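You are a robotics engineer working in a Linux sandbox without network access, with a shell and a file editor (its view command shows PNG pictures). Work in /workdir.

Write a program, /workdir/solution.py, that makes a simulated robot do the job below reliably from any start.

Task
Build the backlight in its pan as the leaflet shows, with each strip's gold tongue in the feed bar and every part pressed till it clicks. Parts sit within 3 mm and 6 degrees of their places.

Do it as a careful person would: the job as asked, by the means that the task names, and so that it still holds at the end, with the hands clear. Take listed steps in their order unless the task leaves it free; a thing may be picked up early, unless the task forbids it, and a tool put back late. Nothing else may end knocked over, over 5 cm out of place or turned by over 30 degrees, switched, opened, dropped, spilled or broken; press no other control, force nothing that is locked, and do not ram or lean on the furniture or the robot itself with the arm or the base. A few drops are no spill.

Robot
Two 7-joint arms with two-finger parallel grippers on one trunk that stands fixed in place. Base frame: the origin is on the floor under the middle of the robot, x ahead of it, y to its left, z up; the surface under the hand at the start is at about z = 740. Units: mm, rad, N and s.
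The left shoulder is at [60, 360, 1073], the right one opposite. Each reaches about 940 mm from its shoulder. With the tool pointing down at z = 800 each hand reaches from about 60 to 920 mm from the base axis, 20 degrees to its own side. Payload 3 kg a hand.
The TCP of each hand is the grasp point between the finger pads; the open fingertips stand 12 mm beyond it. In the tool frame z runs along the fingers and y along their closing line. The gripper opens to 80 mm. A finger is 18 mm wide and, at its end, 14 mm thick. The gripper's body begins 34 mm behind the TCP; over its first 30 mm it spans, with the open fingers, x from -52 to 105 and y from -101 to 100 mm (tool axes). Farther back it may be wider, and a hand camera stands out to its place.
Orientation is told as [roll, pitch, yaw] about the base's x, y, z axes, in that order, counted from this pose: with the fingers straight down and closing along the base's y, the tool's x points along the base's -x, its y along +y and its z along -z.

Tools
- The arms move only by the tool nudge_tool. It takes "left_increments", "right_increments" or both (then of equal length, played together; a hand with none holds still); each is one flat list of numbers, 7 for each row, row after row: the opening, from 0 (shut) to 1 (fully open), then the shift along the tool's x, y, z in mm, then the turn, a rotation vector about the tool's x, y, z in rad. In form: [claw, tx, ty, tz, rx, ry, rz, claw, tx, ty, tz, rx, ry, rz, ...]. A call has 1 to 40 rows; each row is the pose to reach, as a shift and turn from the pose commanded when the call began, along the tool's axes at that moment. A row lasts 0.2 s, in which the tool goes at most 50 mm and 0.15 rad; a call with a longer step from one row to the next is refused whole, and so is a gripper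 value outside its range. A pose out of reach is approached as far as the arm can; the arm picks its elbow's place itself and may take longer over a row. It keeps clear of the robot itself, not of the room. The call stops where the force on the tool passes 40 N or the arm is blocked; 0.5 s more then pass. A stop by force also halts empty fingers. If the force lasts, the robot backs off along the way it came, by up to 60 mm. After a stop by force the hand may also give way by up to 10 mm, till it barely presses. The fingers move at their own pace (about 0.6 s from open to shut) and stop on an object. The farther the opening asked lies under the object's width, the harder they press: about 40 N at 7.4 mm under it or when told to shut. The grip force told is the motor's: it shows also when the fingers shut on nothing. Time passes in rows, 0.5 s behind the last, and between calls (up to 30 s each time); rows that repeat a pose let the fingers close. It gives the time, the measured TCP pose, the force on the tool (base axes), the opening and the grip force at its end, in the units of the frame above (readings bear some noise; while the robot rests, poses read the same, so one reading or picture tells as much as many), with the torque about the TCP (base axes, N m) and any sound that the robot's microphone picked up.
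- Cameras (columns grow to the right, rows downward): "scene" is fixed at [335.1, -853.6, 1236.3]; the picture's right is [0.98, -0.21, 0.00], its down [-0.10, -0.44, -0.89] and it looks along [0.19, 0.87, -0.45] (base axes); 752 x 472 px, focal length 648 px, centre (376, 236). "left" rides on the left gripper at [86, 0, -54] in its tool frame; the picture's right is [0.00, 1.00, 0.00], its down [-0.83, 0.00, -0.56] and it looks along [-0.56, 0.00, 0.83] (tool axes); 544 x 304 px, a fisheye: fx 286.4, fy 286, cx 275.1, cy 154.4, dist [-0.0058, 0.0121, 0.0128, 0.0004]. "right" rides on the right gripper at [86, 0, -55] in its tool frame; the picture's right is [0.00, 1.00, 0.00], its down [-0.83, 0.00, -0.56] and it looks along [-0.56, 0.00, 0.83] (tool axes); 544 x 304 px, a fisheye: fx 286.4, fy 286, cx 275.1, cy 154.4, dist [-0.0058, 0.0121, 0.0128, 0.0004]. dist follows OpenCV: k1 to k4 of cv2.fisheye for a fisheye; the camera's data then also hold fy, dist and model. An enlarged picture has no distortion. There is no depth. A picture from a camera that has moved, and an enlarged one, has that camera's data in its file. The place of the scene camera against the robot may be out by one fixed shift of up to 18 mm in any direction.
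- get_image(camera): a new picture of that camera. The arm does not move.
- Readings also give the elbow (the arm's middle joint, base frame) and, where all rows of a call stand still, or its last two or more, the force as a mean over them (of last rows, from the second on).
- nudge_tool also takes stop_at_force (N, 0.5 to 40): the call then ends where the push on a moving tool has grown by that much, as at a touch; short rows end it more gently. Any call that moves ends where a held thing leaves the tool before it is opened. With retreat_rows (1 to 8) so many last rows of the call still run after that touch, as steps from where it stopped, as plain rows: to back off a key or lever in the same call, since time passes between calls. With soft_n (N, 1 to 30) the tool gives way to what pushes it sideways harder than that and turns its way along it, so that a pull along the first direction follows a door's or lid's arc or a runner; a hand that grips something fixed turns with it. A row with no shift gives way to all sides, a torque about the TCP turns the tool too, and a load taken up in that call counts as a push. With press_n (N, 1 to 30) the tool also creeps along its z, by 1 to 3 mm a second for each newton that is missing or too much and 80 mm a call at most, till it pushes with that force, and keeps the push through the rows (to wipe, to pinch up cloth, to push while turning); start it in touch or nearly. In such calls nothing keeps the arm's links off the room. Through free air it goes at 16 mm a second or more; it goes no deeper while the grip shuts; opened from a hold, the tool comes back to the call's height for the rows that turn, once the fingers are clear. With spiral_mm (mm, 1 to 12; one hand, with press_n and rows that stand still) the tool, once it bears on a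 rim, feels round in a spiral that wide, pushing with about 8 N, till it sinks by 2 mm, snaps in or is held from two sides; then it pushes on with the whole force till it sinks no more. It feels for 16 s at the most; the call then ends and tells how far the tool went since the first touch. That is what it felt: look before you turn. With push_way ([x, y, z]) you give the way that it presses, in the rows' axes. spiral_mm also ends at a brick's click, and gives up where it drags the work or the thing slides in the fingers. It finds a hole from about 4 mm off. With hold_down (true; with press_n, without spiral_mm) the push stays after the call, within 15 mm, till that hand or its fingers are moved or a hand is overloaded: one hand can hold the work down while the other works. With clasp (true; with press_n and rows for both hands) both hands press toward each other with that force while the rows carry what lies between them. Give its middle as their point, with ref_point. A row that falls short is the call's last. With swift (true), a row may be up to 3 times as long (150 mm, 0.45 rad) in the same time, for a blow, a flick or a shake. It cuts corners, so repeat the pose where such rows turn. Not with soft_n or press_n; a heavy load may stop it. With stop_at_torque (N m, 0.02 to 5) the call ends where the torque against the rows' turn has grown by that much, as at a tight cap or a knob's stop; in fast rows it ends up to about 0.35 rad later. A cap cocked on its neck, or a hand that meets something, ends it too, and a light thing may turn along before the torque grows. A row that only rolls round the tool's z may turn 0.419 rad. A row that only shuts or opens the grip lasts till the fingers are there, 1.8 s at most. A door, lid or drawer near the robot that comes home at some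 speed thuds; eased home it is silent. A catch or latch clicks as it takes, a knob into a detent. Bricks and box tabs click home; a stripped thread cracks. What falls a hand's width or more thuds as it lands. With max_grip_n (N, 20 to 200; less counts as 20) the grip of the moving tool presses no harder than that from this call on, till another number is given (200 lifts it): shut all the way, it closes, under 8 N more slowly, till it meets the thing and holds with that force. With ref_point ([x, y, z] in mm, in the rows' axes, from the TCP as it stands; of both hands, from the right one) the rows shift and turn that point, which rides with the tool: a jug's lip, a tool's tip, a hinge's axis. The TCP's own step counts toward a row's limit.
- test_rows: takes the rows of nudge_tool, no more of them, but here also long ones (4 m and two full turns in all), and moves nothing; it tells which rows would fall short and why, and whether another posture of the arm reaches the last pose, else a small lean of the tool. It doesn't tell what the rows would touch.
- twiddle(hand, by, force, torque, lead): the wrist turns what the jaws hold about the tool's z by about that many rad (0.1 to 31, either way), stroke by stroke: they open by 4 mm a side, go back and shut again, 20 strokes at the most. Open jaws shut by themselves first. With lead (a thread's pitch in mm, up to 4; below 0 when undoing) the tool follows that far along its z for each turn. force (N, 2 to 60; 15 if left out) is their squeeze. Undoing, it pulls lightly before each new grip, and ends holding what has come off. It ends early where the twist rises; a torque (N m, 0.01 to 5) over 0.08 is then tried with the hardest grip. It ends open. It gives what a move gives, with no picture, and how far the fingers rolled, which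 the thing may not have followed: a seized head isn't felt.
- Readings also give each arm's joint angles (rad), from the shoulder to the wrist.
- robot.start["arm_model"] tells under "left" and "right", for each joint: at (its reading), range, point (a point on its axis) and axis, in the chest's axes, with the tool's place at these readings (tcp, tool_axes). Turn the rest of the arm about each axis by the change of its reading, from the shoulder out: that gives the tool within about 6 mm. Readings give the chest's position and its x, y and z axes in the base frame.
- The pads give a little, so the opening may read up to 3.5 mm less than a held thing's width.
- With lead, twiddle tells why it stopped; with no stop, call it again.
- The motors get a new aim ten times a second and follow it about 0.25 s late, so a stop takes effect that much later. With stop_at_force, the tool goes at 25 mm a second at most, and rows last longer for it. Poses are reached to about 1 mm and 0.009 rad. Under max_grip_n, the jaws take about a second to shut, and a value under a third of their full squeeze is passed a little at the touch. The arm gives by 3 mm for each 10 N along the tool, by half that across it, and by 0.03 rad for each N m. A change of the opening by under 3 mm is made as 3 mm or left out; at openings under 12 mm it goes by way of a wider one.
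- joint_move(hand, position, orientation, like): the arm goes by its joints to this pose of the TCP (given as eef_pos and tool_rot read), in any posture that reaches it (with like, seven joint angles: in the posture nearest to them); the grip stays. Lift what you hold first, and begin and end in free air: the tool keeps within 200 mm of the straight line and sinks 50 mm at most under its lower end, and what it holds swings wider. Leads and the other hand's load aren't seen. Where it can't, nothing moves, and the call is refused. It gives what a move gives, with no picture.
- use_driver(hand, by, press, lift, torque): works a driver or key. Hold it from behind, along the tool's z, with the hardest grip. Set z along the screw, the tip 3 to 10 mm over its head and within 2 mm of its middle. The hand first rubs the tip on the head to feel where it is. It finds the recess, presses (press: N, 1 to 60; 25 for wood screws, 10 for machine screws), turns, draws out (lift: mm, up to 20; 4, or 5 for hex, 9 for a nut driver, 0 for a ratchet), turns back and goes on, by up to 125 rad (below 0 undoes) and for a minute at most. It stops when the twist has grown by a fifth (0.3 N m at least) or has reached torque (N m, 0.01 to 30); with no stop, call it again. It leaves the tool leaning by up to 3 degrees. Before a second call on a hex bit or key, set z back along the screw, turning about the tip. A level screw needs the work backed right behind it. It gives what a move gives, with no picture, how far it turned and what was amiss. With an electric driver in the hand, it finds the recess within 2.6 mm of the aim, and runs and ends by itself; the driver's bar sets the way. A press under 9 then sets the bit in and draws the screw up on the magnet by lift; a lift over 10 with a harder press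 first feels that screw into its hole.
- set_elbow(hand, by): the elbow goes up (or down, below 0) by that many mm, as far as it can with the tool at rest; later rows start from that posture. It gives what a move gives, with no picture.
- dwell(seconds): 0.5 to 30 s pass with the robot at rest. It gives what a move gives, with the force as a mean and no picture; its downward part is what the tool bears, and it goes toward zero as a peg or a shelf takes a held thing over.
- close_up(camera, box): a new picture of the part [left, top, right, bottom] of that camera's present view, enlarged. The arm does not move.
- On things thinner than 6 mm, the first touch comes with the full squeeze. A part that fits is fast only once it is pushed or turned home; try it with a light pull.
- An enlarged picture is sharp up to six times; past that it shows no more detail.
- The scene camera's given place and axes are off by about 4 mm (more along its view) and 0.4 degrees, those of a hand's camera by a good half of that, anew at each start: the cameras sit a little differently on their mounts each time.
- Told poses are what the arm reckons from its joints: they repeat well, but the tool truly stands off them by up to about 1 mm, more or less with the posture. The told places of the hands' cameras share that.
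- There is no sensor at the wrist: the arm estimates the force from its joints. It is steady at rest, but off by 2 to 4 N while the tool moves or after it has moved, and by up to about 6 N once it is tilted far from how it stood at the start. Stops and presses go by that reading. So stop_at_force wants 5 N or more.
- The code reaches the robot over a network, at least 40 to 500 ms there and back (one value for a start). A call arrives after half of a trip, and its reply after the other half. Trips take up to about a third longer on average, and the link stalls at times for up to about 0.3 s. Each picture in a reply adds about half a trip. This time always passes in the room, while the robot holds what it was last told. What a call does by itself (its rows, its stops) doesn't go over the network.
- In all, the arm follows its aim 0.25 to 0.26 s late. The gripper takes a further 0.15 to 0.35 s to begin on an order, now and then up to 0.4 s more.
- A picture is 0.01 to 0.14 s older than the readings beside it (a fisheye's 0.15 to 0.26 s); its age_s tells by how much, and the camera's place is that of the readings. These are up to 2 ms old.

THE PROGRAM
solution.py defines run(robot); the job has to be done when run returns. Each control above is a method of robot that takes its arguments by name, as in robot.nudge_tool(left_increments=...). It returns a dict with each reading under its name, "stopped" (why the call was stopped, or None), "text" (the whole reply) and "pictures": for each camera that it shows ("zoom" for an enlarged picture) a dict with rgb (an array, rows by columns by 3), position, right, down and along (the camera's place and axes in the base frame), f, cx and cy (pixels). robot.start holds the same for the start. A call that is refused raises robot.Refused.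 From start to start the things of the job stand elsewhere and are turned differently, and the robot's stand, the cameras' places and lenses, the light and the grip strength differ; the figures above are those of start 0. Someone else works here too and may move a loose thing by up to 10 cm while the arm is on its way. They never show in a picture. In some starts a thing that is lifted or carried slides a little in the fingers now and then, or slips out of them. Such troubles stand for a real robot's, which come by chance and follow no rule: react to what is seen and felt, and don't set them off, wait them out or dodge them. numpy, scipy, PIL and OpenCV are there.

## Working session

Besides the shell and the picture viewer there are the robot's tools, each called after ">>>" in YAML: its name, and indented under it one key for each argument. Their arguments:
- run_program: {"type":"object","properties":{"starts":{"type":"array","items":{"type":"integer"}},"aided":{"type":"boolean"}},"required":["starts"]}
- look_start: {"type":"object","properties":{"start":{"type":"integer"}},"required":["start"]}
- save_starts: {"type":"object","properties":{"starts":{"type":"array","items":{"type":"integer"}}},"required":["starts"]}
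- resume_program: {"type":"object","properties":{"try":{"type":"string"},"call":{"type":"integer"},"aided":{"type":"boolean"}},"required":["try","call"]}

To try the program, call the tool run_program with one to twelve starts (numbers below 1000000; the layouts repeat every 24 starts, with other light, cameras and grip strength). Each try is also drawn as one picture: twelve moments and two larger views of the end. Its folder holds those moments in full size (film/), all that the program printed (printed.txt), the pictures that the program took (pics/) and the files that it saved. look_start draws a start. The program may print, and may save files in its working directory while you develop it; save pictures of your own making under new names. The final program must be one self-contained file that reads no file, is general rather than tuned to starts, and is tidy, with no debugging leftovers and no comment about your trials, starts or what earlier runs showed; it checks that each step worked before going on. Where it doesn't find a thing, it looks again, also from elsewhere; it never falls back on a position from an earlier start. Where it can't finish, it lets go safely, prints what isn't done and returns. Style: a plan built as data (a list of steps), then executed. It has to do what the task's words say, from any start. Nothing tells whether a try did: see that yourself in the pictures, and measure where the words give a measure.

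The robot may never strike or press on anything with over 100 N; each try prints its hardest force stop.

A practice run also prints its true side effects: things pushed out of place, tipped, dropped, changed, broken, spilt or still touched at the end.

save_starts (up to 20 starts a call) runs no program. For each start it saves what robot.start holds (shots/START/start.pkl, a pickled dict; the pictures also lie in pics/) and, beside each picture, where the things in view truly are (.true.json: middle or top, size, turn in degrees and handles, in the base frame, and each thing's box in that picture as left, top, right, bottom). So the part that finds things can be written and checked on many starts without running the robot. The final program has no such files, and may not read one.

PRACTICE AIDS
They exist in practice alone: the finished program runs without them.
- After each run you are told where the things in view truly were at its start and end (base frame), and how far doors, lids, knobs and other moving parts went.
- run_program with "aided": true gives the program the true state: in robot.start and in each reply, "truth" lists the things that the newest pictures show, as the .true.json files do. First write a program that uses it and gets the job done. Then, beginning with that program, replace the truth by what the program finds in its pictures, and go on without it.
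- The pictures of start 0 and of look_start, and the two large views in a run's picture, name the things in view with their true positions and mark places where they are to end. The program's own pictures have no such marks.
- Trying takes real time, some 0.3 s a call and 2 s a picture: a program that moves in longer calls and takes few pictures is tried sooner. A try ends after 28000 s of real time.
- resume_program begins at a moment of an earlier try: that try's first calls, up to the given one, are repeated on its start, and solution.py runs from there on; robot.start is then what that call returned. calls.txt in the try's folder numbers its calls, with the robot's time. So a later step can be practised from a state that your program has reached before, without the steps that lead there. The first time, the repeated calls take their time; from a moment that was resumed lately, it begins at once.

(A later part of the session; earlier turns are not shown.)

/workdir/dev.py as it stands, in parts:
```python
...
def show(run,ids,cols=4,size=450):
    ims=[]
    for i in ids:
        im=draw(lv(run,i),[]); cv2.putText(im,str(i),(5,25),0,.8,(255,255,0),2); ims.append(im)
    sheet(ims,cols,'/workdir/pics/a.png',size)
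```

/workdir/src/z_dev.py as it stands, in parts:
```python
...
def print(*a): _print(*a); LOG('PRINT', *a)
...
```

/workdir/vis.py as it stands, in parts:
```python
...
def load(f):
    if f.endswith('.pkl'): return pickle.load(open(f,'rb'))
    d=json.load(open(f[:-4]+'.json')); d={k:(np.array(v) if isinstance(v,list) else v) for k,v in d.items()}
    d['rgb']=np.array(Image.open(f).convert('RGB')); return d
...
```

```bash
cd /workdir && cat src/g_job.py src/h_run.py src/z_dev.py; cat dev.py
```

```text
# ---------------------------------------------------------------- the steps

@dataclass(eq=False)
class Step:
    """One part and its seat in the pan's frame."""
    kind: Kind
    seat: np.ndarray

    def __str__(self):
        return f"{self.kind.name} at ({self.seat[0, 3]:.0f}, {self.seat[1, 3]:.0f}) of the pan"


PLAN = [Step(BAR, frame((0, 126, 7.9))),
        *(Step(STRIP, frame((x, -2, 11.5), PI / 2)) for x in RIBS),
        *(Step(PIN, frame(socket - (0, 0, 7.2))) for socket in SOCKETS),
        *(Step(RAIL, frame((0, y, 18))) for y in (151.5, -151.5))]


@dataclass(eq=False)
class Carry:
    """A part on its way: the hand's pose in the part's frame, and where the hand takes and leaves it."""
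    arm: Arm
    part: Part
    grip: np.ndarray
    pick: np.ndarray
    put: np.ndarray


def grips_of(part):
    """The poses, in the part's frame, in which a hand can take it."""
    if part.kind is not PIN or is_upright(part.pose):
        pad = frame((0, 0, -8))
        return [raised(grip @ pad @ frame(pitch=lean) @ inv(pad), 4 * abs(lean))
                for grip in part.kind.grips for lean in (0, -0.3)]
    middle = part.pose @ PIN_MIDDLE
    heading = np.arctan2(middle[1, 2], middle[0, 2])
    room = middle[2, 3] - apply(part.pose, PIN.bulk)[:, 2].min() - 1
    grips = []
    for yaw, lean in itertools.product((heading, heading + PI), (-0.3, 0, 0.3, 0.5, 0.7, 0.8)):
        x = 5 * np.sin(2 * lean)
        z = (room - (9 - abs(x)) * abs(np.sin(lean))) / np.cos(lean) - FINGERTIP
        grips.append(inv(part.pose) @ frame(middle[:3, 3], yaw, lean) @ frame((-x, 0, -z)))
    return grips


def facing(seat, grip, yaw=0.0):
    """The hand's pose that sets a pin on a seat, with the hand at the given yaw to the seat."""
    return seat @ frame(yaw=yaw - angles(grip)[0]) @ grip


class Job(Bench):
    def __init__(self, robot):
        super().__init__(robot)
        self.carry = None

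    def crowding(self, pose, opening, obstacles):
        """A cost that grows as the fingers or the body of a hand come near to anything."""
        boxes = gripper_boxes(opening)
        near = obstacles[norm(obstacles - pose[:3, 3], axis=1) < 220]
        corners = apply(inv(self.pan) @ pose, np.vstack([box(*sides) for sides in boxes[4:]]))
        body = min(clearance(pose, boxes[4:], np.vstack([near, apply(self.pan, EDGE_BULK)])),
                   (corners[:, 2] - ground(corners)).min())
        return (max(8 - clearance(pose, boxes[:4], near), 0) / 3) ** 2 + (max(16 - body, 0) / 5) ** 2

    def choose(self, parts, puts_for, in_pan=False, limit=np.inf):
        """The easiest way to take one of the parts and bring it to one of the poses `puts_for(grip)`."""
        options = []
        for part in parts:
            obstacles = self.obstacles(but=part)
            for grip in grips_of(part):
                pick, puts = part.pose @ grip, [put for put in puts_for(grip) if put[2, 2] > 0.6]
                at_pick = self.crowding(pick, part.kind.width + 12, obstacles) if puts else 0
                for put in puts:
                    cost = at_pick + (0 if in_pan else self.crowding(raised(put, 2), 30, obstacles))
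                    cost += sum(0.2 * abs(angles(pose)[0]) + 2 * abs(angles(pose)[1]) for pose in (pick, put))
                    cost += norm((pick - put)[:3, 3]) / 500 + abs(grip[0, 3]) / 60
                    options += [(cost + arm.strain(pick) + arm.strain(put) + 0.3 * (arm is not self.active),
                                 Carry(arm, part, grip, pick, put)) for arm in self.arms]
        for cost, carry in sorted(options, key=lambda option: option[0])[:25]:
            if cost < limit:
                self.use(carry.arm)
                LOG("  option", cost, carry.arm.side, *[np.r_[(inv(self.pan) @ p)[:3, 3], angles(p)[:2]] for p in (carry.pick, carry.put)])
                if carry.arm.reaches([raised(carry.pick, 50), carry.pick, raised(carry.put, 50), carry.put]):
                    return carry
        return None

    def inspect_pin(self, pin):
        """Looks at a pin from near; forgets it if there is none."""
        place = (pin.pose @ PIN_MIDDLE)[:3, 3]
        poses = [eye(place + (-12, 0, 135), lean=0.3), eye(place + (-105, 0, 115))]
        arm = min(self.arms, key=lambda arm: arm.strain(poses[0]) + 0.5 * (arm is not self.active))
        self.use(arm)
        views = []
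        for pose in poses:
            self.travel(arm, pose, rest=2, opening=60)
            views.append(arm.look(place, 35))
        pin.pose = read_pin(self.pan, place, views)
        if pin.pose is None:
            self.loose.remove(pin)
        return pin.pose is not None

    def pick_up(self, carry):
        arm, part, kind = carry.arm, carry.part, carry.part.kind
        self.travel(arm, raised(carry.pick, 25), rest=2, opening=kind.width + 12)
        view = arm.look((part.pose @ PIN_MIDDLE)[:3, 3] if kind is PIN else None)
        spread = (2, 2, 0.3, 0, 0, 0) if kind is PIN else (3, 3, 0.7, 0.003, 0.003, 0.015)
        pose, share = fit(kind.shape, part.pose, [view], spread, (5, 3, 2, 1, 0.6), frame(part.pose[:3, 3]))
        LOG("  pre", six(inv(part.pose) @ pose), share)
        if share < 0.5:
            raise Trouble(f"the {kind.name} is no longer where it was seen")
        part.pose, carry.pick = pose, pose @ carry.grip
        arm.settle(raised(carry.pick, 15), 0.6)
        arm.feel_down(15, 8, 3)
        if arm.pose[2, 3] > carry.pick[2, 3] + 2:
            raise Trouble(f"the fingers met something on their way down to the {kind.name}")
        self.carry = carry
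        arm.set_fingers(0)
        carry.grip = inv(part.pose) @ arm.pose
        carry.grip = carry.grip @ frame((0, inv(carry.grip)[1, 3], 0))
        LOG("  gripped", arm.width, six(inv(carry.pick) @ arm.pose))
        arm.move(raised(arm.aim, 25), stride=12)
        self.check_hold()

    def check_hold(self):
        if abs(self.carry.arm.width + 1 - self.carry.part.kind.width) > 3:
            raise Trouble(f"the {self.carry.part.kind.name} is not rightly in the fingers")

    def measure_hold(self):
        """Sees how the part sits in the fingers; gives the view with the part masked out."""
        self.check_hold()
        carry, arm, kind = self.carry, self.carry.arm, self.carry.part.kind
        pose = arm.pose @ inv(carry.grip)
        view = arm.look(pose[:3, 3] if kind is PIN else None, 28)
        shape = [replace(patch, cue=unlike) for patch in kind.shape] if kind is PIN else kind.shape
        spread = (1.5, 0.3, 0.7, 0.01, 0.03, 0) if kind is PIN else (4, 0.3, 1, 0.005, 0.02, 0.015)
        found, share = fit(shape, pose, [view], spread, (3, 2, 1, 0.6), arm.pose @ frame((0, 0, -8)))
        LOG("  hold", six(inv(arm.pose) @ found @ carry.grip), share)
        carry.grip = inv(found) @ arm.pose
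        view.hide(found, kind.solids)
        return view

    def measure_pan(self, view):
        """Corrects the pan's pose by what a near view shows of it."""
        for part in self.seated:
            view.hide(part.pose, part.kind.solids)
        ribs = [x for x in RIBS if view.shows(view.project(apply(self.pan, block((x, x), (-130, 100), (11, 11))))).any()]
        shape = socket_shape(SOCKETS) + RIM_SHAPE + rib_shape(ribs)
        about = frame(view.hand_pose[:3, 3])
        pan, share = fit(shape, self.pan, [view], (1.5, 1.5, 0.4, 0, 0, 0.004), (2, 1.5, 1, 0.6), about)
        LOG("  pan", six(inv(about) @ pan @ inv(self.pan) @ about), share)
        return pan

    def set_down(self, measure_seat, slack, let_go_above=-3.0):
        """Brings the part over its seat, lines it up by sight, lowers it till it is in, and lets go."""
        carry, arm = self.carry, self.carry.arm
        planned = carry.put @ inv(carry.grip)
        self.travel(arm, raised(carry.put, 13), rest=2, stride=35)
        for miss in ((0, 0), (0, 0), (0.8, 0), (-0.8, 0)):
            seat = measure_seat(self.measure_hold(), planned)
            goal = shifted(seat @ carry.grip, (*miss, 0))
            arm.settle(raised(goal, 10))
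            LOG("  settled", six(inv(raised(goal, 10)) @ arm.pose))
            arm.feel_down(10 - let_go_above, 6)
            LOG("  down", six(inv(goal) @ arm.pose), arm.clicks)
            if arm.pose[2, 3] - goal[2, 3] < slack:
                self.let_go()
                return seat
            arm.move(raised(goal, 13), stride=8, rest=2)
        raise Trouble(f"the {carry.part.kind.name} does not go into its seat")

    def let_go(self):
        arm, kind = self.carry.arm, self.carry.part.kind
        self.carry = None
        arm.set_fingers(max(kind.width, arm.width) + 3)
        arm.move(raised(arm.aim, 22), stride=8)

    def put_back(self):
        """Returns what a hand still holds to where it came from."""
        carry = self.carry
        if carry is not None and carry.arm.width > 1:
            self.travel(carry.arm, raised(carry.pick, 12))
            carry.arm.feel_down(13, 6)
            self.let_go()
        self.carry = None

    def press_home(self, arm, point, clicks):
        """Presses on a point with the shut fingertips, harder each time, till a click is heard."""
        yaw, lean, _ = angles(arm.aim)
        lean, edge = (lean, 7) if lean < -0.2 else (0, 0)
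        over = frame(point + (0, 0, 7), yaw, lean) @ frame((edge, 0, FINGERTIP))
        arm.set_fingers(0)
        arm.move(raised(over, arm.aim[2, 3] - over[2, 3]), over, stride=15, rest=1)
        for force in (24, 30, 35):
            arm.feel_down(20, force, 0.8)
            LOG("  press", force, arm.pose[2, 3] - over[2, 3] + 7, arm.clicks)
            arm.move(over, stride=10)
            if arm.clicks > clicks:
                return
        raise Trouble("no click was heard")

    def stand_up(self, pin):
        """Brings a fallen pin upright into a holder, first laying it out in the open if need be."""
        def into_holder(grip):
            return [facing(raised(holder, HOLDER_TOP - 7), grip, yaw) for holder in self.holders for yaw in (0, 0.4, -0.4)]

        def holder_seen(view, seat):
            holder = min(self.holders, key=lambda pose: norm((pose - seat)[:3, 3]))
            return fit(HOLDER_SHAPE, holder, [view], (0.7, 1.5, 0.3, 0, 0, 0))[0] @ inv(holder) @ seat

        carry = self.choose([pin], into_holder, limit=14)
        if carry is not None:
            self.pick_up(carry)
            pin.pose = self.set_down(holder_seen, 5.5)
            return
        obstacles = self.obstacles(but=pin)
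        spots = [Part(PIN, self.pan @ frame((x, y, 6.5), 0, PI / 2) @ inv(PIN_MIDDLE))
                 for x in range(-170, -90, 20) for y in range(-280, 281, 20)]
        spots.sort(key=lambda at: self.crowding(at.pose @ grips_of(at)[5], 25, obstacles)
                   + max(30 - norm(obstacles - (at.pose @ PIN_MIDDLE)[:3, 3], axis=1).min(), 0)
                   + norm((at.pose - pin.pose)[:3, 3]) / 300)
        carry = self.choose([pin], lambda grip: [at.pose @ grip for at in spots[:5]])
        if carry is None:
            raise Trouble("no hand gets at the fallen pin")
        self.pick_up(carry)
        pin.pose = self.set_down(lambda view, seat: seat, 5.5, 0)

    def standing_pin(self):
        """A pin that stands, seen from near; fallen pins are stood up once no other is left."""
        left = sum(step.kind is PIN for step in PLAN) - sum(part.kind is PIN for part in self.seated)
        fallen = []
        for pin in [part for part in self.loose if part.kind is PIN][:left + 4]:
            if len(fallen) < left and self.inspect_pin(pin):
                if is_upright(pin.pose):
                    return [pin]
                fallen.append(pin)
                self.loose.remove(pin)
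                self.loose.insert([i for i, part in enumerate(self.loose + [pin] * left) if part.kind is PIN][left - 1], pin)
        for pin in fallen[:1] * 4:
            self.stand_up(pin)
            if not self.inspect_pin(pin):
                break
            if is_upright(pin.pose):
                return [pin]
        return []

    def install(self, step):
        kind = step.kind
        parts = self.standing_pin() if kind is PIN else [part for part in self.loose if part.kind is kind]
        if not parts:
            raise Trouble(f"no {kind.name} is to be seen")
        seat = self.pan @ step.seat
        carry = self.choose(parts, lambda grip: [facing(seat, grip)] if kind is PIN else
                            [seat @ frame(yaw=turn) @ grip for turn in kind.turns], in_pan=True)
        if carry is None:
            raise Trouble(f"no hand gets the {kind.name} to its seat")
        self.pick_up(carry)
        clicks = carry.arm.clicks
        seat = self.set_down(lambda view, planned: self.measure_pan(view) @ inv(self.pan) @ planned,
                             4.5, kind.let_go_above)
        carry.part.pose = seat
        self.press_home(carry.arm, apply(seat, kind.press_at), clicks)
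        self.loose.remove(carry.part)
        self.seated.append(carry.part)


def run(robot):
    job = Job(robot)
    job.locate_pan()
    for arm in job.arms:
        job.calibrate(arm)
    job.survey()
    for step in PLAN:
        LOG(str(step))
        for attempt in range(2):
            try:
                job.install(step)
                break
            except Trouble as trouble:
                print(f"{step}: {trouble}")
                job.put_back()
                job.survey()
        else:
            break
    job.use(None)

# ---- development only
import pickle, time
np.set_printoptions(precision=2, suppress=True, linewidth=200)
_log = open('log.txt', 'w')
def LOG(*a): _print(f'[v{_n[0]} c{_c[0]}]', *[np.round(x, 2) if isinstance(x, (float, np.floating, np.ndarray, list)) else x for x in a], file=_log, flush=True)
def DEBUG(*a): pass
def six(E): return np.r_[E[:3, 3], turn_of(E) * 1e3]
_look = Arm.look; _n = [0]
def look(self, *a, **k):
    v = _look(self, *a, **k); _n[0] += 1
    pickle.dump(dict(png=cv2.imencode('.png', np.rint(v.rgb / self.gain).astype(np.uint8))[1], f=v.f, cx=v.centre[0] + .5, cy=v.centre[1] + .5, hand=v.hand_pose, mount=self.mount, opening=v.opening, gain=self.gain, side=self.side, pan=B[0].pan), open(f'v{_n[0]:03d}.pkl', 'wb'))
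    return v
Arm.look = look
B = []
_init = Bench.__init__
def init(self, robot): _init(self, robot); B.append(self)
Bench.__init__ = init
_print = print
def print(*a): _print(*a); LOG('PRINT', *a)
_c = [0]
class Counting:
    def __init__(s, r): s._r = r; s.start = r.start
    def __getattr__(s, k):
        def call(**kw):
            _c[0] += 1
            r = getattr(s._r, k)(**kw)
            if r.get('heard') and r['heard'] != 'snap' or r.get('stopped') and 'stop_at_force' not in kw: LOG('EVENT', k, r.get('heard'), r.get('stopped'))
            if k == 'test_rows' and 'every row' not in r['text']: LOG('   ', r['text'][:200])
            return r
        return call
_run = run
def run(robot):
    t = time.time(); _run(Counting(robot)); _print('seated', len(B[0].seated), 'real', round(time.time() - t), 'cpu', round(time.process_time()))
import glob,pickle,time
exec(''.join(open(f).read() for f in sorted(glob.glob('/workdir/src/[a-y]_*.py'))))
from vis import load,sheet
np.set_printoptions(precision=2,suppress=True,linewidth=200)
def told(p): T=np.eye(4); T[:3]=np.column_stack([p['right'],p['down'],p['along'],p['position']]); return T
def readpose(r,h): return frame(r[h+'_eef_pos'],*r[h+'_tool_rot'][::-1])
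def tmount(s,h):
    d=pickle.load(open(f'/workdir/shots/{s}/start.pkl','rb')); return inv(readpose(d,h))@told(d['pictures'][h])
def mkview(p,h,tm,mount=None): return View(p,readpose(p['read'],h),tm if mount is None else mount,p['read'][h+'_gripper_width'],1)
def draw(view,items,k=1,crop=False):
    im=cv2.resize(np.clip(255*(view.rgb/255)**.8,0,255).astype(np.uint8),None,fx=k,fy=k,interpolation=cv2.INTER_CUBIC); U=[]
    for pose,shape in items:
        T=inv(view.camera)@pose; e=Edges(view,T,shape,.6); ok=(e.weight>.3)&(abs(e.misses(T))<3)
        for u,o in zip(view.pixels(apply(T,e.points)),ok):
            u=(u+.5)*k-.5; U.append(u); cv2.circle(im,tuple(np.rint(u).astype(int)),1 if k>1 else 0,(0,255,255) if o else (255,0,0),-1)
    if crop and U:
        a=np.maximum(np.min(U,0)-25,0).astype(int); b=(np.max(U,0)+25).astype(int); im=im[a[1]:b[1],a[0]:b[0]]
    return im[::-1,::-1].copy()

NOM=np.array([[0,0.827,0.5622,-85.62],[1,0,0,0],[0,0.5622,-0.827,54.16],[0,0,0,1]])
def six(E): return np.r_[E[:3,3],Rotation.from_matrix(E[:3,:3]).as_rotvec()*1e3]
def LOG(*a): print(*[np.round(x, 2) if isinstance(x, (float, np.floating, np.ndarray, list)) else x for x in a])
SHOW=[0]
def DEBUG(name,pan,found):
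    if SHOW[0]: print(name,' | '.join(f"{(inv(pan)@p)[:3,3].round().astype(int)} {np.degrees(angles(p)[0]):.0f} {s:.2f}" for p,s in sorted(found,key=lambda r:-r[1])[:SHOW[0]]))
def rd(n): return glob.glob(f'/workdir/runs/{n}*' if '_' not in n else f'/workdir/runs/{n.replace("_","_start")}')[0]
def lv(run,i):
    d=pickle.load(open(f'{rd(run)}/v{i:03d}.pkl','rb')); d['rgb']=cv2.imdecode(d['png'],1)
    v=View(d,d['hand'],d['mount'],d['opening'],d['gain']); v.pan=d['pan']; v.side=d['side']; return v
def show(run,ids,cols=4,size=450):
    ims=[]
    for i in ids:
        im=draw(lv(run,i),[]); cv2.putText(im,str(i),(5,25),0,.8,(255,255,0),2); ims.append(im)
    sheet(ims,cols,'/workdir/pics/a.png',size)
```

```bash
cd /workdir; cat t6.py stats.py vis.py; ls runs | tail -20; ls runs/014_start10 | head -30
```

```text
from dev import *
import sys
SHOW[0]=6
for r in sys.argv[1:]:
  r,_,a=r.partition(':'); a=int(a or 10)
  V=[lv(r,i) for i in range(a,a+6)]; pan=V[0].pan; L=[]
  for k in (STRIP,BAR,RAIL): L+=apart(find_long_parts(k,pan,V),L)
  L+=apart(find_pins(pan,V),L); find_holders(pan,V)
  print([(p.kind.name[-4:],*(inv(pan)@p.pose)[:3,3].round().astype(int).tolist()) for p in L])
import re,sys,glob,numpy as np,collections
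np.set_printoptions(precision=2,suppress=True,linewidth=200)
D=collections.defaultdict(list)
for f in sorted(f for a in sys.argv[1:] for f in glob.glob(f'runs/{a}*/log.txt')):
    k=None
    for l in open(f):
        m=re.match(r'\[(v\d+) c\d+\] +(\w+) (.*)',l)
        if not m: continue
        if l.rstrip().endswith('of the pan'): k=m[3].split()[0]
        if m[2] in('pre','hold','pan','down','settled','press','gripped'):
            v=[float(x) for x in re.findall(r'-?\d+\.?\d*',m[3])]; D[k,m[2]].append(v)
            if m[2]=='hold' and (abs(v[0])>1.6 or abs(v[2])>.9 or abs(v[4])>22 or v[6]<.45): print(f[5:-8],k,' '.join(l.split()))
for key,v in sorted(D.items(),key=lambda r:r[0][::-1]):
    v=np.array(v); c={'pre':[0,1,2,6],'hold':[0,2,4,6],'pan':[0,1,2,6],'down':[0,1,2],'settled':[0,1,5],'press':[0,1],'gripped':[0]}[key[1]]; v=v[:,c]
    print(*key,len(v),v.mean(0),v.std(0),v.min(0)[-1],v.max(0)[-1])
import numpy as np, cv2, pickle, json, glob
from PIL import Image
def load(f):
    if f.endswith('.pkl'): return pickle.load(open(f,'rb'))
    d=json.load(open(f[:-4]+'.json')); d={k:(np.array(v) if isinstance(v,list) else v) for k,v in d.items()}
    d['rgb']=np.array(Image.open(f).convert('RGB')); return d
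def project(p,X):
    d=np.asarray(X,float)-p['position']; x=d@p['right']; y=d@p['down']; z=d@p['along']
    if p.get('model')=='fisheye':
        r=np.hypot(x,y)+1e-9; t=np.arctan2(r,z); k=p['dist']
        td=t*(1+k[0]*t**2+k[1]*t**4+k[2]*t**6+k[3]*t**8)
        return np.stack([p['cx']+p['f']*td*x/r,p['cy']+p['fy']*td*y/r],-1)
    return np.stack([p['cx']+p['f']*x/z,p['cy']+p['f']*y/z],-1)
def rect(pics,o,u,v,W,H):
    i,j=np.meshgrid(np.arange(W),np.arange(H)); X=np.array(o)+i[...,None]*np.array(u)+j[...,None]*np.array(v)
    out=np.zeros((H,W,3),np.uint8)
    for p in pics:
        uv=(project(p,X)-0.5).astype(np.float32); h,w=p['rgb'].shape[:2]
        m=(uv[...,0]>=0)&(uv[...,0]<w-1)&(uv[...,1]>=0)&(uv[...,1]<h-1)
        r=cv2.remap(p['rgb'],uv[...,0],uv[...,1],cv2.INTER_CUBIC); out[m]=r[m]
    return out
def top(pics,x0,x1,y0,y1,z,s=0.25,grid=0):
    im=rect(pics,[x1,y1,z],[0,-s,0],[-s,0,0],int((y1-y0)/s),int((x1-x0)/s)).copy()
    if grid:
        for x in np.arange(np.ceil(x0/grid)*grid,x1,grid):
            r=int(round((x1-x)/s)); cv2.line(im,(0,r),(12,r),(255,255,0)); cv2.putText(im,f'{x:.0f}',(14,r+4),0,.35,(255,255,0))
        for y in np.arange(np.ceil(y0/grid)*grid,y1,grid):
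            c=int(round((y1-y)/s)); cv2.line(im,(c,0),(c,12),(255,255,0)); cv2.putText(im,f'{y:.0f}',(c-12,24),0,.35,(255,255,0))
    return im
def sheet(ims,cols,out,size=None):
    if size: ims=[cv2.resize(i,None,fx=size/max(i.shape[:2]),fy=size/max(i.shape[:2]),interpolation=cv2.INTER_AREA) for i in ims]
    h=max(i.shape[0] for i in ims); w=max(i.shape[1] for i in ims); rows=-(-len(ims)//cols)
    S=np.zeros((h*rows,w*cols,3),np.uint8)
    for k,i in enumerate(ims): S[k//cols*h:k//cols*h+i.shape[0],k%cols*w:k%cols*w+i.shape[1]]=i if i.ndim==3 else i[...,None]
    Image.fromarray(S).save(out)
007_start15
007_start2
007_start20
007_start23
007_start9
008_start15
009_start15
010_start15
011_start2
012_start15
013_start10
013_start15
013_start2
013_start9
014_start0
014_start10
014_start13
014_start15
014_start2
014_start9
calls.txt
film
film.png
log.txt
pics
printed.txt
solution.py
v001.pkl
v002.pkl
v003.pkl
v004.pkl
v005.pkl
v006.pkl
v007.pkl
v008.pkl
v009.pkl
v010.pkl
v011.pkl
v012.pkl
v013.pkl
v014.pkl
v015.pkl
v016.pkl
v017.pkl
v018.pkl
v019.pkl
v020.pkl
v021.pkl
v022.pkl
v023.pkl
```

View /workdir/start0/pics/000_scene.png

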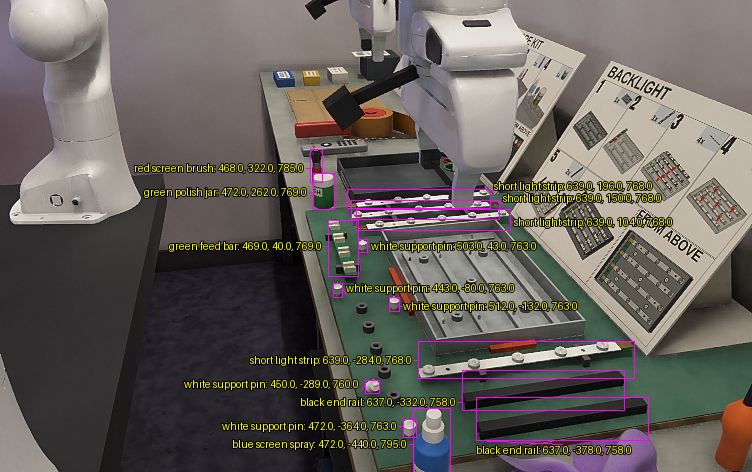

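```bash
cd /workdir && for s in 10 13 2; do echo == $s; grep -n "option\|PRINT\|EVENT\| pin \[" runs/014_start$s/log.txt | tail -14 | cut -c1-220; done; tail -5 runs/014_start2/printed.txt
```

```text
== 10
50:[v27 c136]   option 1.51 right [-131.19   -3.43   20.83    0.26   -0.  ] [48. 75. 26. -0. -0.]
59:[v31 c157]   pin [-155.61  -33.09    6.32] [ 0.92  0.39 -0.  ] 0.93
60:[v33 c161]   pin [-138.44 -102.21   -0.08] [-0.01 -0.01  1.  ] 1.0
61:[v33 c161]   option 0.37 right [-138.44 -102.21   21.12    0.     -0.  ] [ 48. -85.  26.  -0.  -0.]
70:[v37 c185]   pin [-192.36 -140.09   -0.1 ] [-0.01 -0.01  1.  ] 1.0
71:[v37 c185]   option 0.47 right [-192.36 -140.09   21.1     0.     -0.  ] [ 0. -5. 26. -0. -0.]
81:[v41 c210]   pin [-195.52   -4.56    0.06] [-0.01  0.02  1.  ] 0.93
82:[v41 c210]   option 0.34 right [-195.52   -4.56   21.26    0.     -0.  ] [-48.  75.  26.  -0.  -0.]
91:[v45 c234]   pin [-155.68  -32.9     6.47] [ 0.92  0.39 -0.03] 0.92
92:[v45 c234]   option 11.88 right [-143.46  -27.76   15.69    0.4     0.7 ] [-175.73  -35.42   15.01    0.     -0.9 ]
94:[v46 c239] PRINT support pin at (-48, -85) of the pan: the fingers met something on their way down to the support pin
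95:[v54 c256]   pin [-155.29  -32.67    6.42] [ 0.92  0.39 -0.  ] 0.9
96:[v54 c256]   option 11.67 left [-142.99  -27.49   15.98    0.4     0.7 ] [-176.05  -35.35   15.3     0.     -0.88]
98:[v55 c261] PRINT support pin at (-48, -85) of the pan: the fingers met something on their way down to the support pin
== 13
59:[v31 c172]   pin [-170.37   -2.87    0.03] [-0.  0.  1.] 0.98
60:[v31 c172]   option 0.62 right [-170.37   -2.87   21.23   -0.79   -0.  ] [ 48. -85.  26.  -0.  -0.]
69:[v35 c198]   pin [-130.22 -285.64    0.38] [-0.01 -0.01  1.  ] 0.99
70:[v35 c198]   option 2.04 right [-131.4  -283.6    22.42   -1.05   -0.3 ] [-2.36 -5.   26.84 -0.   -0.3 ]
79:[v39 c220]   pin [-141.18 -249.64    0.06] [-0. -0.  1.] 1.0
80:[v39 c220]   option 0.89 right [-141.18 -249.64   21.26   -1.05   -0.  ] [-48.  75.  26.  -0.  -0.]
89:[v43 c242]   pin [-209.24 -235.62   -4.31] [-0.54  0.84 -0.04] 0.88
90:[v43 c242]   option 4.83 right [-216.36 -224.49    4.71    2.14    0.7 ] [-175.1  -219.78   14.86    0.     -0.91]
92:[v43 c243]   option 4.87 right [-216.36 -224.49    4.71    2.14    0.7 ] [-175.02 -173.87   15.1     0.     -0.91]
94:[v44 c248] PRINT support pin at (-48, -85) of the pan: the fingers met something on their way down to the support pin
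95:[v54 c270]   pin [-208.93 -235.51   -5.15] [-0.55  0.84 -0.01] 0.88
96:[v54 c270]   option 10.59 right [-216.21 -224.34    4.34    2.15    0.7 ] [-174.92 -220.06   15.34    0.     -0.88]
98:[v54 c271]   option 10.63 right [-216.21 -224.34    4.34    2.15    0.7 ] [-175.08 -174.21   15.35    0.     -0.88]
100:[v55 c279] PRINT support pin at (-48, -85) of the pan: the fingers met something on their way down to the support pin
== 2
135:[v45 c264]   option 4.47 left [-221.21 -134.17    3.64    3.12    0.7 ] [-175.61  -34.94   15.12    0.     -0.88]
137:[v45 c266]   option 4.51 right [-222.09 -134.15    3.47    3.12    0.8 ] [-174.65 -176.34   16.29    0.4    -0.78]
139:[v45 c268]   option 4.55 left [-222.09 -134.15    3.47    3.12    0.8 ] [-174.7   -31.27   16.01   -0.4    -0.78]
141:[v45 c269]   option 1.55 left [-219.59 -134.22    0.71    3.12    0.  ] [-170.08  260.     13.15    0.     -0.01]
143:[v45 c270]   option 1.56 left [-219.59 -134.22    0.71   -0.03    0.  ] [-170.08  260.     13.15   -3.14    0.01]
145:[v45 c271]   option 1.59 left [-219.59 -134.22    0.71    3.12    0.  ] [-170.08  280.     13.15    0.     -0.01]
147:[v45 c272]   option 1.6 left [-219.59 -134.22    0.71    3.12    0.  ] [-150.08  280.     13.15    0.     -0.01]
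149:[v45 c273]   option 1.6 left [-219.59 -134.22    0.71   -0.03    0.  ] [-170.08  280.     13.15   -3.14    0.01]
151:[v45 c274]   option 1.6 left [-219.59 -134.22    0.71    3.12    0.  ] [-130.08  280.     13.15    0.     -0.01]
153:[v45 c275]   option 1.61 left [-219.59 -134.22    0.71   -0.03    0.  ] [-150.08  280.     13.15   -3.14    0.01]
155:[v45 c276]   option 1.61 left [-219.59 -134.22    0.71    3.12    0.  ] [-110.08  280.     13.15    0.     -0.01]
157:[v45 c277]   option 1.61 left [-219.59 -134.22    0.71   -0.03    0.  ] [-130.08  280.     13.15   -3.14    0.01]
159:[v45 c278]   option 1.62 left [-219.59 -134.22    0.71   -0.03    0.  ] [-110.08  280.     13.15   -3.14    0.01]
161:[v45 c280]   option 1.85 right [-219.59 -134.22    0.71    3.12    0.  ] [-170.08  260.     13.15    0.     -0.01]
           ~~~~~~~~~~~~^^
Refused: row 1 steps farther than a row can; nothing moved
```

```bash
cd /workdir && sed -n 236,241p runs/014_start10/calls.txt | cut -c1-420; grep -n "c2[4-8][0-9]\]" runs/014_start2/log.txt | sed -n '1,8p;$p' | cut -c1-330; tail -3 runs/014_start2/calls.txt | cut -c1-400; cat runs/014_start2/printed.txt | grep -A1 "solution" | tail -12
```

```text
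236 395.4 s nudge_tool
237 395.5 s close_up
238 397.0 s nudge_tool
239 398.9 s nudge_tool
240 401.3 s nudge_tool
241 401.4 s close_up
92:[v45 c240]     right hand would fall short: row 4, 7, 8, 9, 10 (row 4: joint 4 at its end (1 is at the shoulder); short by 1.0 mm and 0.611 rad; another posture of the arm reaches the last pose)
93:[v45 c240]   option 4.04 right [-221.21 -134.17    3.64    3.12    0.7 ] [-175.6  -126.86   15.38    0.     -0.88]
94:[v45 c241]     right hand would fall short: row 4, 5, 9, 10 (row 4: joint 4 at its end (1 is at the shoulder); short by 1.0 mm and 0.663 rad; another posture of the arm reaches the last pose)
95:[v45 c241]   option 4.07 right [-222.09 -134.15    3.47    3.12    0.8 ] [-175.39 -172.66   16.29    0.     -0.78]
96:[v45 c242]     right hand would fall short: row 4, 7, 8, 9, 10 (row 4: joint 4 at its end (1 is at the shoulder); short by 1.0 mm and 0.611 rad; another posture of the arm reaches the last pose)
97:[v45 c242]   option 4.07 right [-221.21 -134.17    3.64    3.12    0.7 ] [-175.55 -172.66   15.4     0.     -0.88]
98:[v45 c243]     right hand would fall short: row 4, 5, 9, 10 (row 4: joint 4 at its end (1 is at the shoulder); short by 1.0 mm and 0.663 rad; another posture of the arm reaches the last pose)
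99:[v45 c243]   option 4.09 right [-222.09 -134.15    3.47    3.12    0.8 ] [-175.39  -81.39   16.22    0.     -0.78]
161:[v45 c280]   option 1.85 right [-219.59 -134.22    0.71    3.12    0.  ] [-170.08  260.     13.15    0.     -0.01]
280 459.9 s nudge_tool
281 460.1 s test_rows
282 463.8 s nudge_tool
    self.pick_up(carry)
--
  File "solution.py", line 926, in pick_up
    self.travel(arm, raised(carry.pick, 25), rest=2, opening=kind.width + 12)
--
  File "solution.py", line 769, in travel
    arm.move(up, over, goal, **how)
--
  File "solution.py", line 694, in move
    reply = self.robot.nudge_tool(**self.rows(call))
  File "solution.py", line 1133, in call
    r = getattr(s._r, k)(**kw)
```

```bash
cd /workdir && python3 -c "
import pickle,numpy as np
d=pickle.load(open('shots/0/start.pkl','rb'))
for k,v in d['arm_model']['right'].items(): print(k,np.round(v,2).tolist())
print(d['arm_model']['left']['range'])
"; grep "would" runs/014_start2/log.txt | cut -c12-190 | sort | uniq -c | sort -rn | awk 'NR<=30' | cut -c1-180 | sed 's/hand would fall short//' | grep left | head -8;  grep "would" runs/014_start13/log.txt | cut -c12-190
```

```text
at [0.01, -0.22, 0.08, 2.45, 0.02, 0.91, 0.07]
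range [[-2.86, 2.86], [-1.73, 1.73], [-2.86, 2.86], [0.1, 3.04], [-2.86, 2.86], [-0.58, 3.12], [-3.65, 2.08]]
point [[60.0, -360.0, 0.0], [60.0, -360.0, 0.0], [-10.1, -360.4, 308.1], [70.1, -353.0, 326.4], [423.2, -325.3, 156.6], [423.2, -325.3, 156.6], [510.8, -318.9, 49.5]]
axis [[0.0, 0.0, 1.0], [-0.01, 1.0, 0.0], [-0.22, -0.0, 0.98], [-0.09, 1.0, -0.02], [0.79, 0.06, -0.61], [-0.07, 1.0, 0.0], [-0.0, 0.0, -1.0]]
      5     left : row 3, 4, 5, 6, 7, 8, 9, 10 (row 3: the arm would meet the other arm; short by 88.0 mm and 0.384 rad; no clear posture reaches the last pose
      5     left : row 3, 4, 5, 6, 7 (row 3: the arm would meet the other arm; short by 4.0 mm and 0.017 rad; another posture of the arm reaches the last pose)
      5     left : row 2, 3, 4, 5 (row 2: the arm would meet the other arm; short by 189.0 mm and 0.0 rad; another posture of the arm reaches the last pose)
      4     left : row 3, 4, 5, 6, 7, 8, 9, 10 (row 3: the arm would meet the other arm; short by 99.0 mm and 0.436 rad; no clear posture reaches the last pose
      1     left : row 3, 4, 5, 6, 7, 8, 9, 10 (row 3: the arm would meet the other arm; short by 99.0 mm and 0.436 rad; another posture of the arm reaches the
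      1     left : row 3, 4, 5, 6, 7, 8, 9, 10 (row 3: the arm would meet the other arm; short by 100.0 mm and 0.454 rad; another posture of the arm reaches th
    right hand would fall short: row 8 (row 8: joint 2, 5 at its end (1 is at the shoulder); short by 39.0 mm and 0.0 rad; no clear posture reaches the last pose from here; it doe
    right hand would fall short: row 8 (row 8: joint 2, 5 at its end (1 is at the shoulder); short by 20.0 mm and 0.0 rad; no clear posture reaches the last pose from here; it doeTraceback (most recent call last):
  File "<string>", line 4, in <module>
    for k,v in d['arm_model']['right'].items(): print(k,np.round(v,2).tolist())
                                                        ~~~~~~~~^^^^^
    return _wrapfunc(a, 'round', decimals=decimals, out=out)
    return _wrapit(obj, method, *args, **kwds)
    result = getattr(arr, method)(*args, **kwds)
numpy._core._exceptions._UFuncOutputCastingError: Cannot cast ufunc 'multiply' output from dtype('float64') to dtype('bool') with casting rule 'same_kind'
```

```bash
cd /workdir && python3 -c "
from dev import *
show('014_9',[19,20,21,22,23,24,35,36,37,38,39,40],4,400)"
```

```text
(no output)
```

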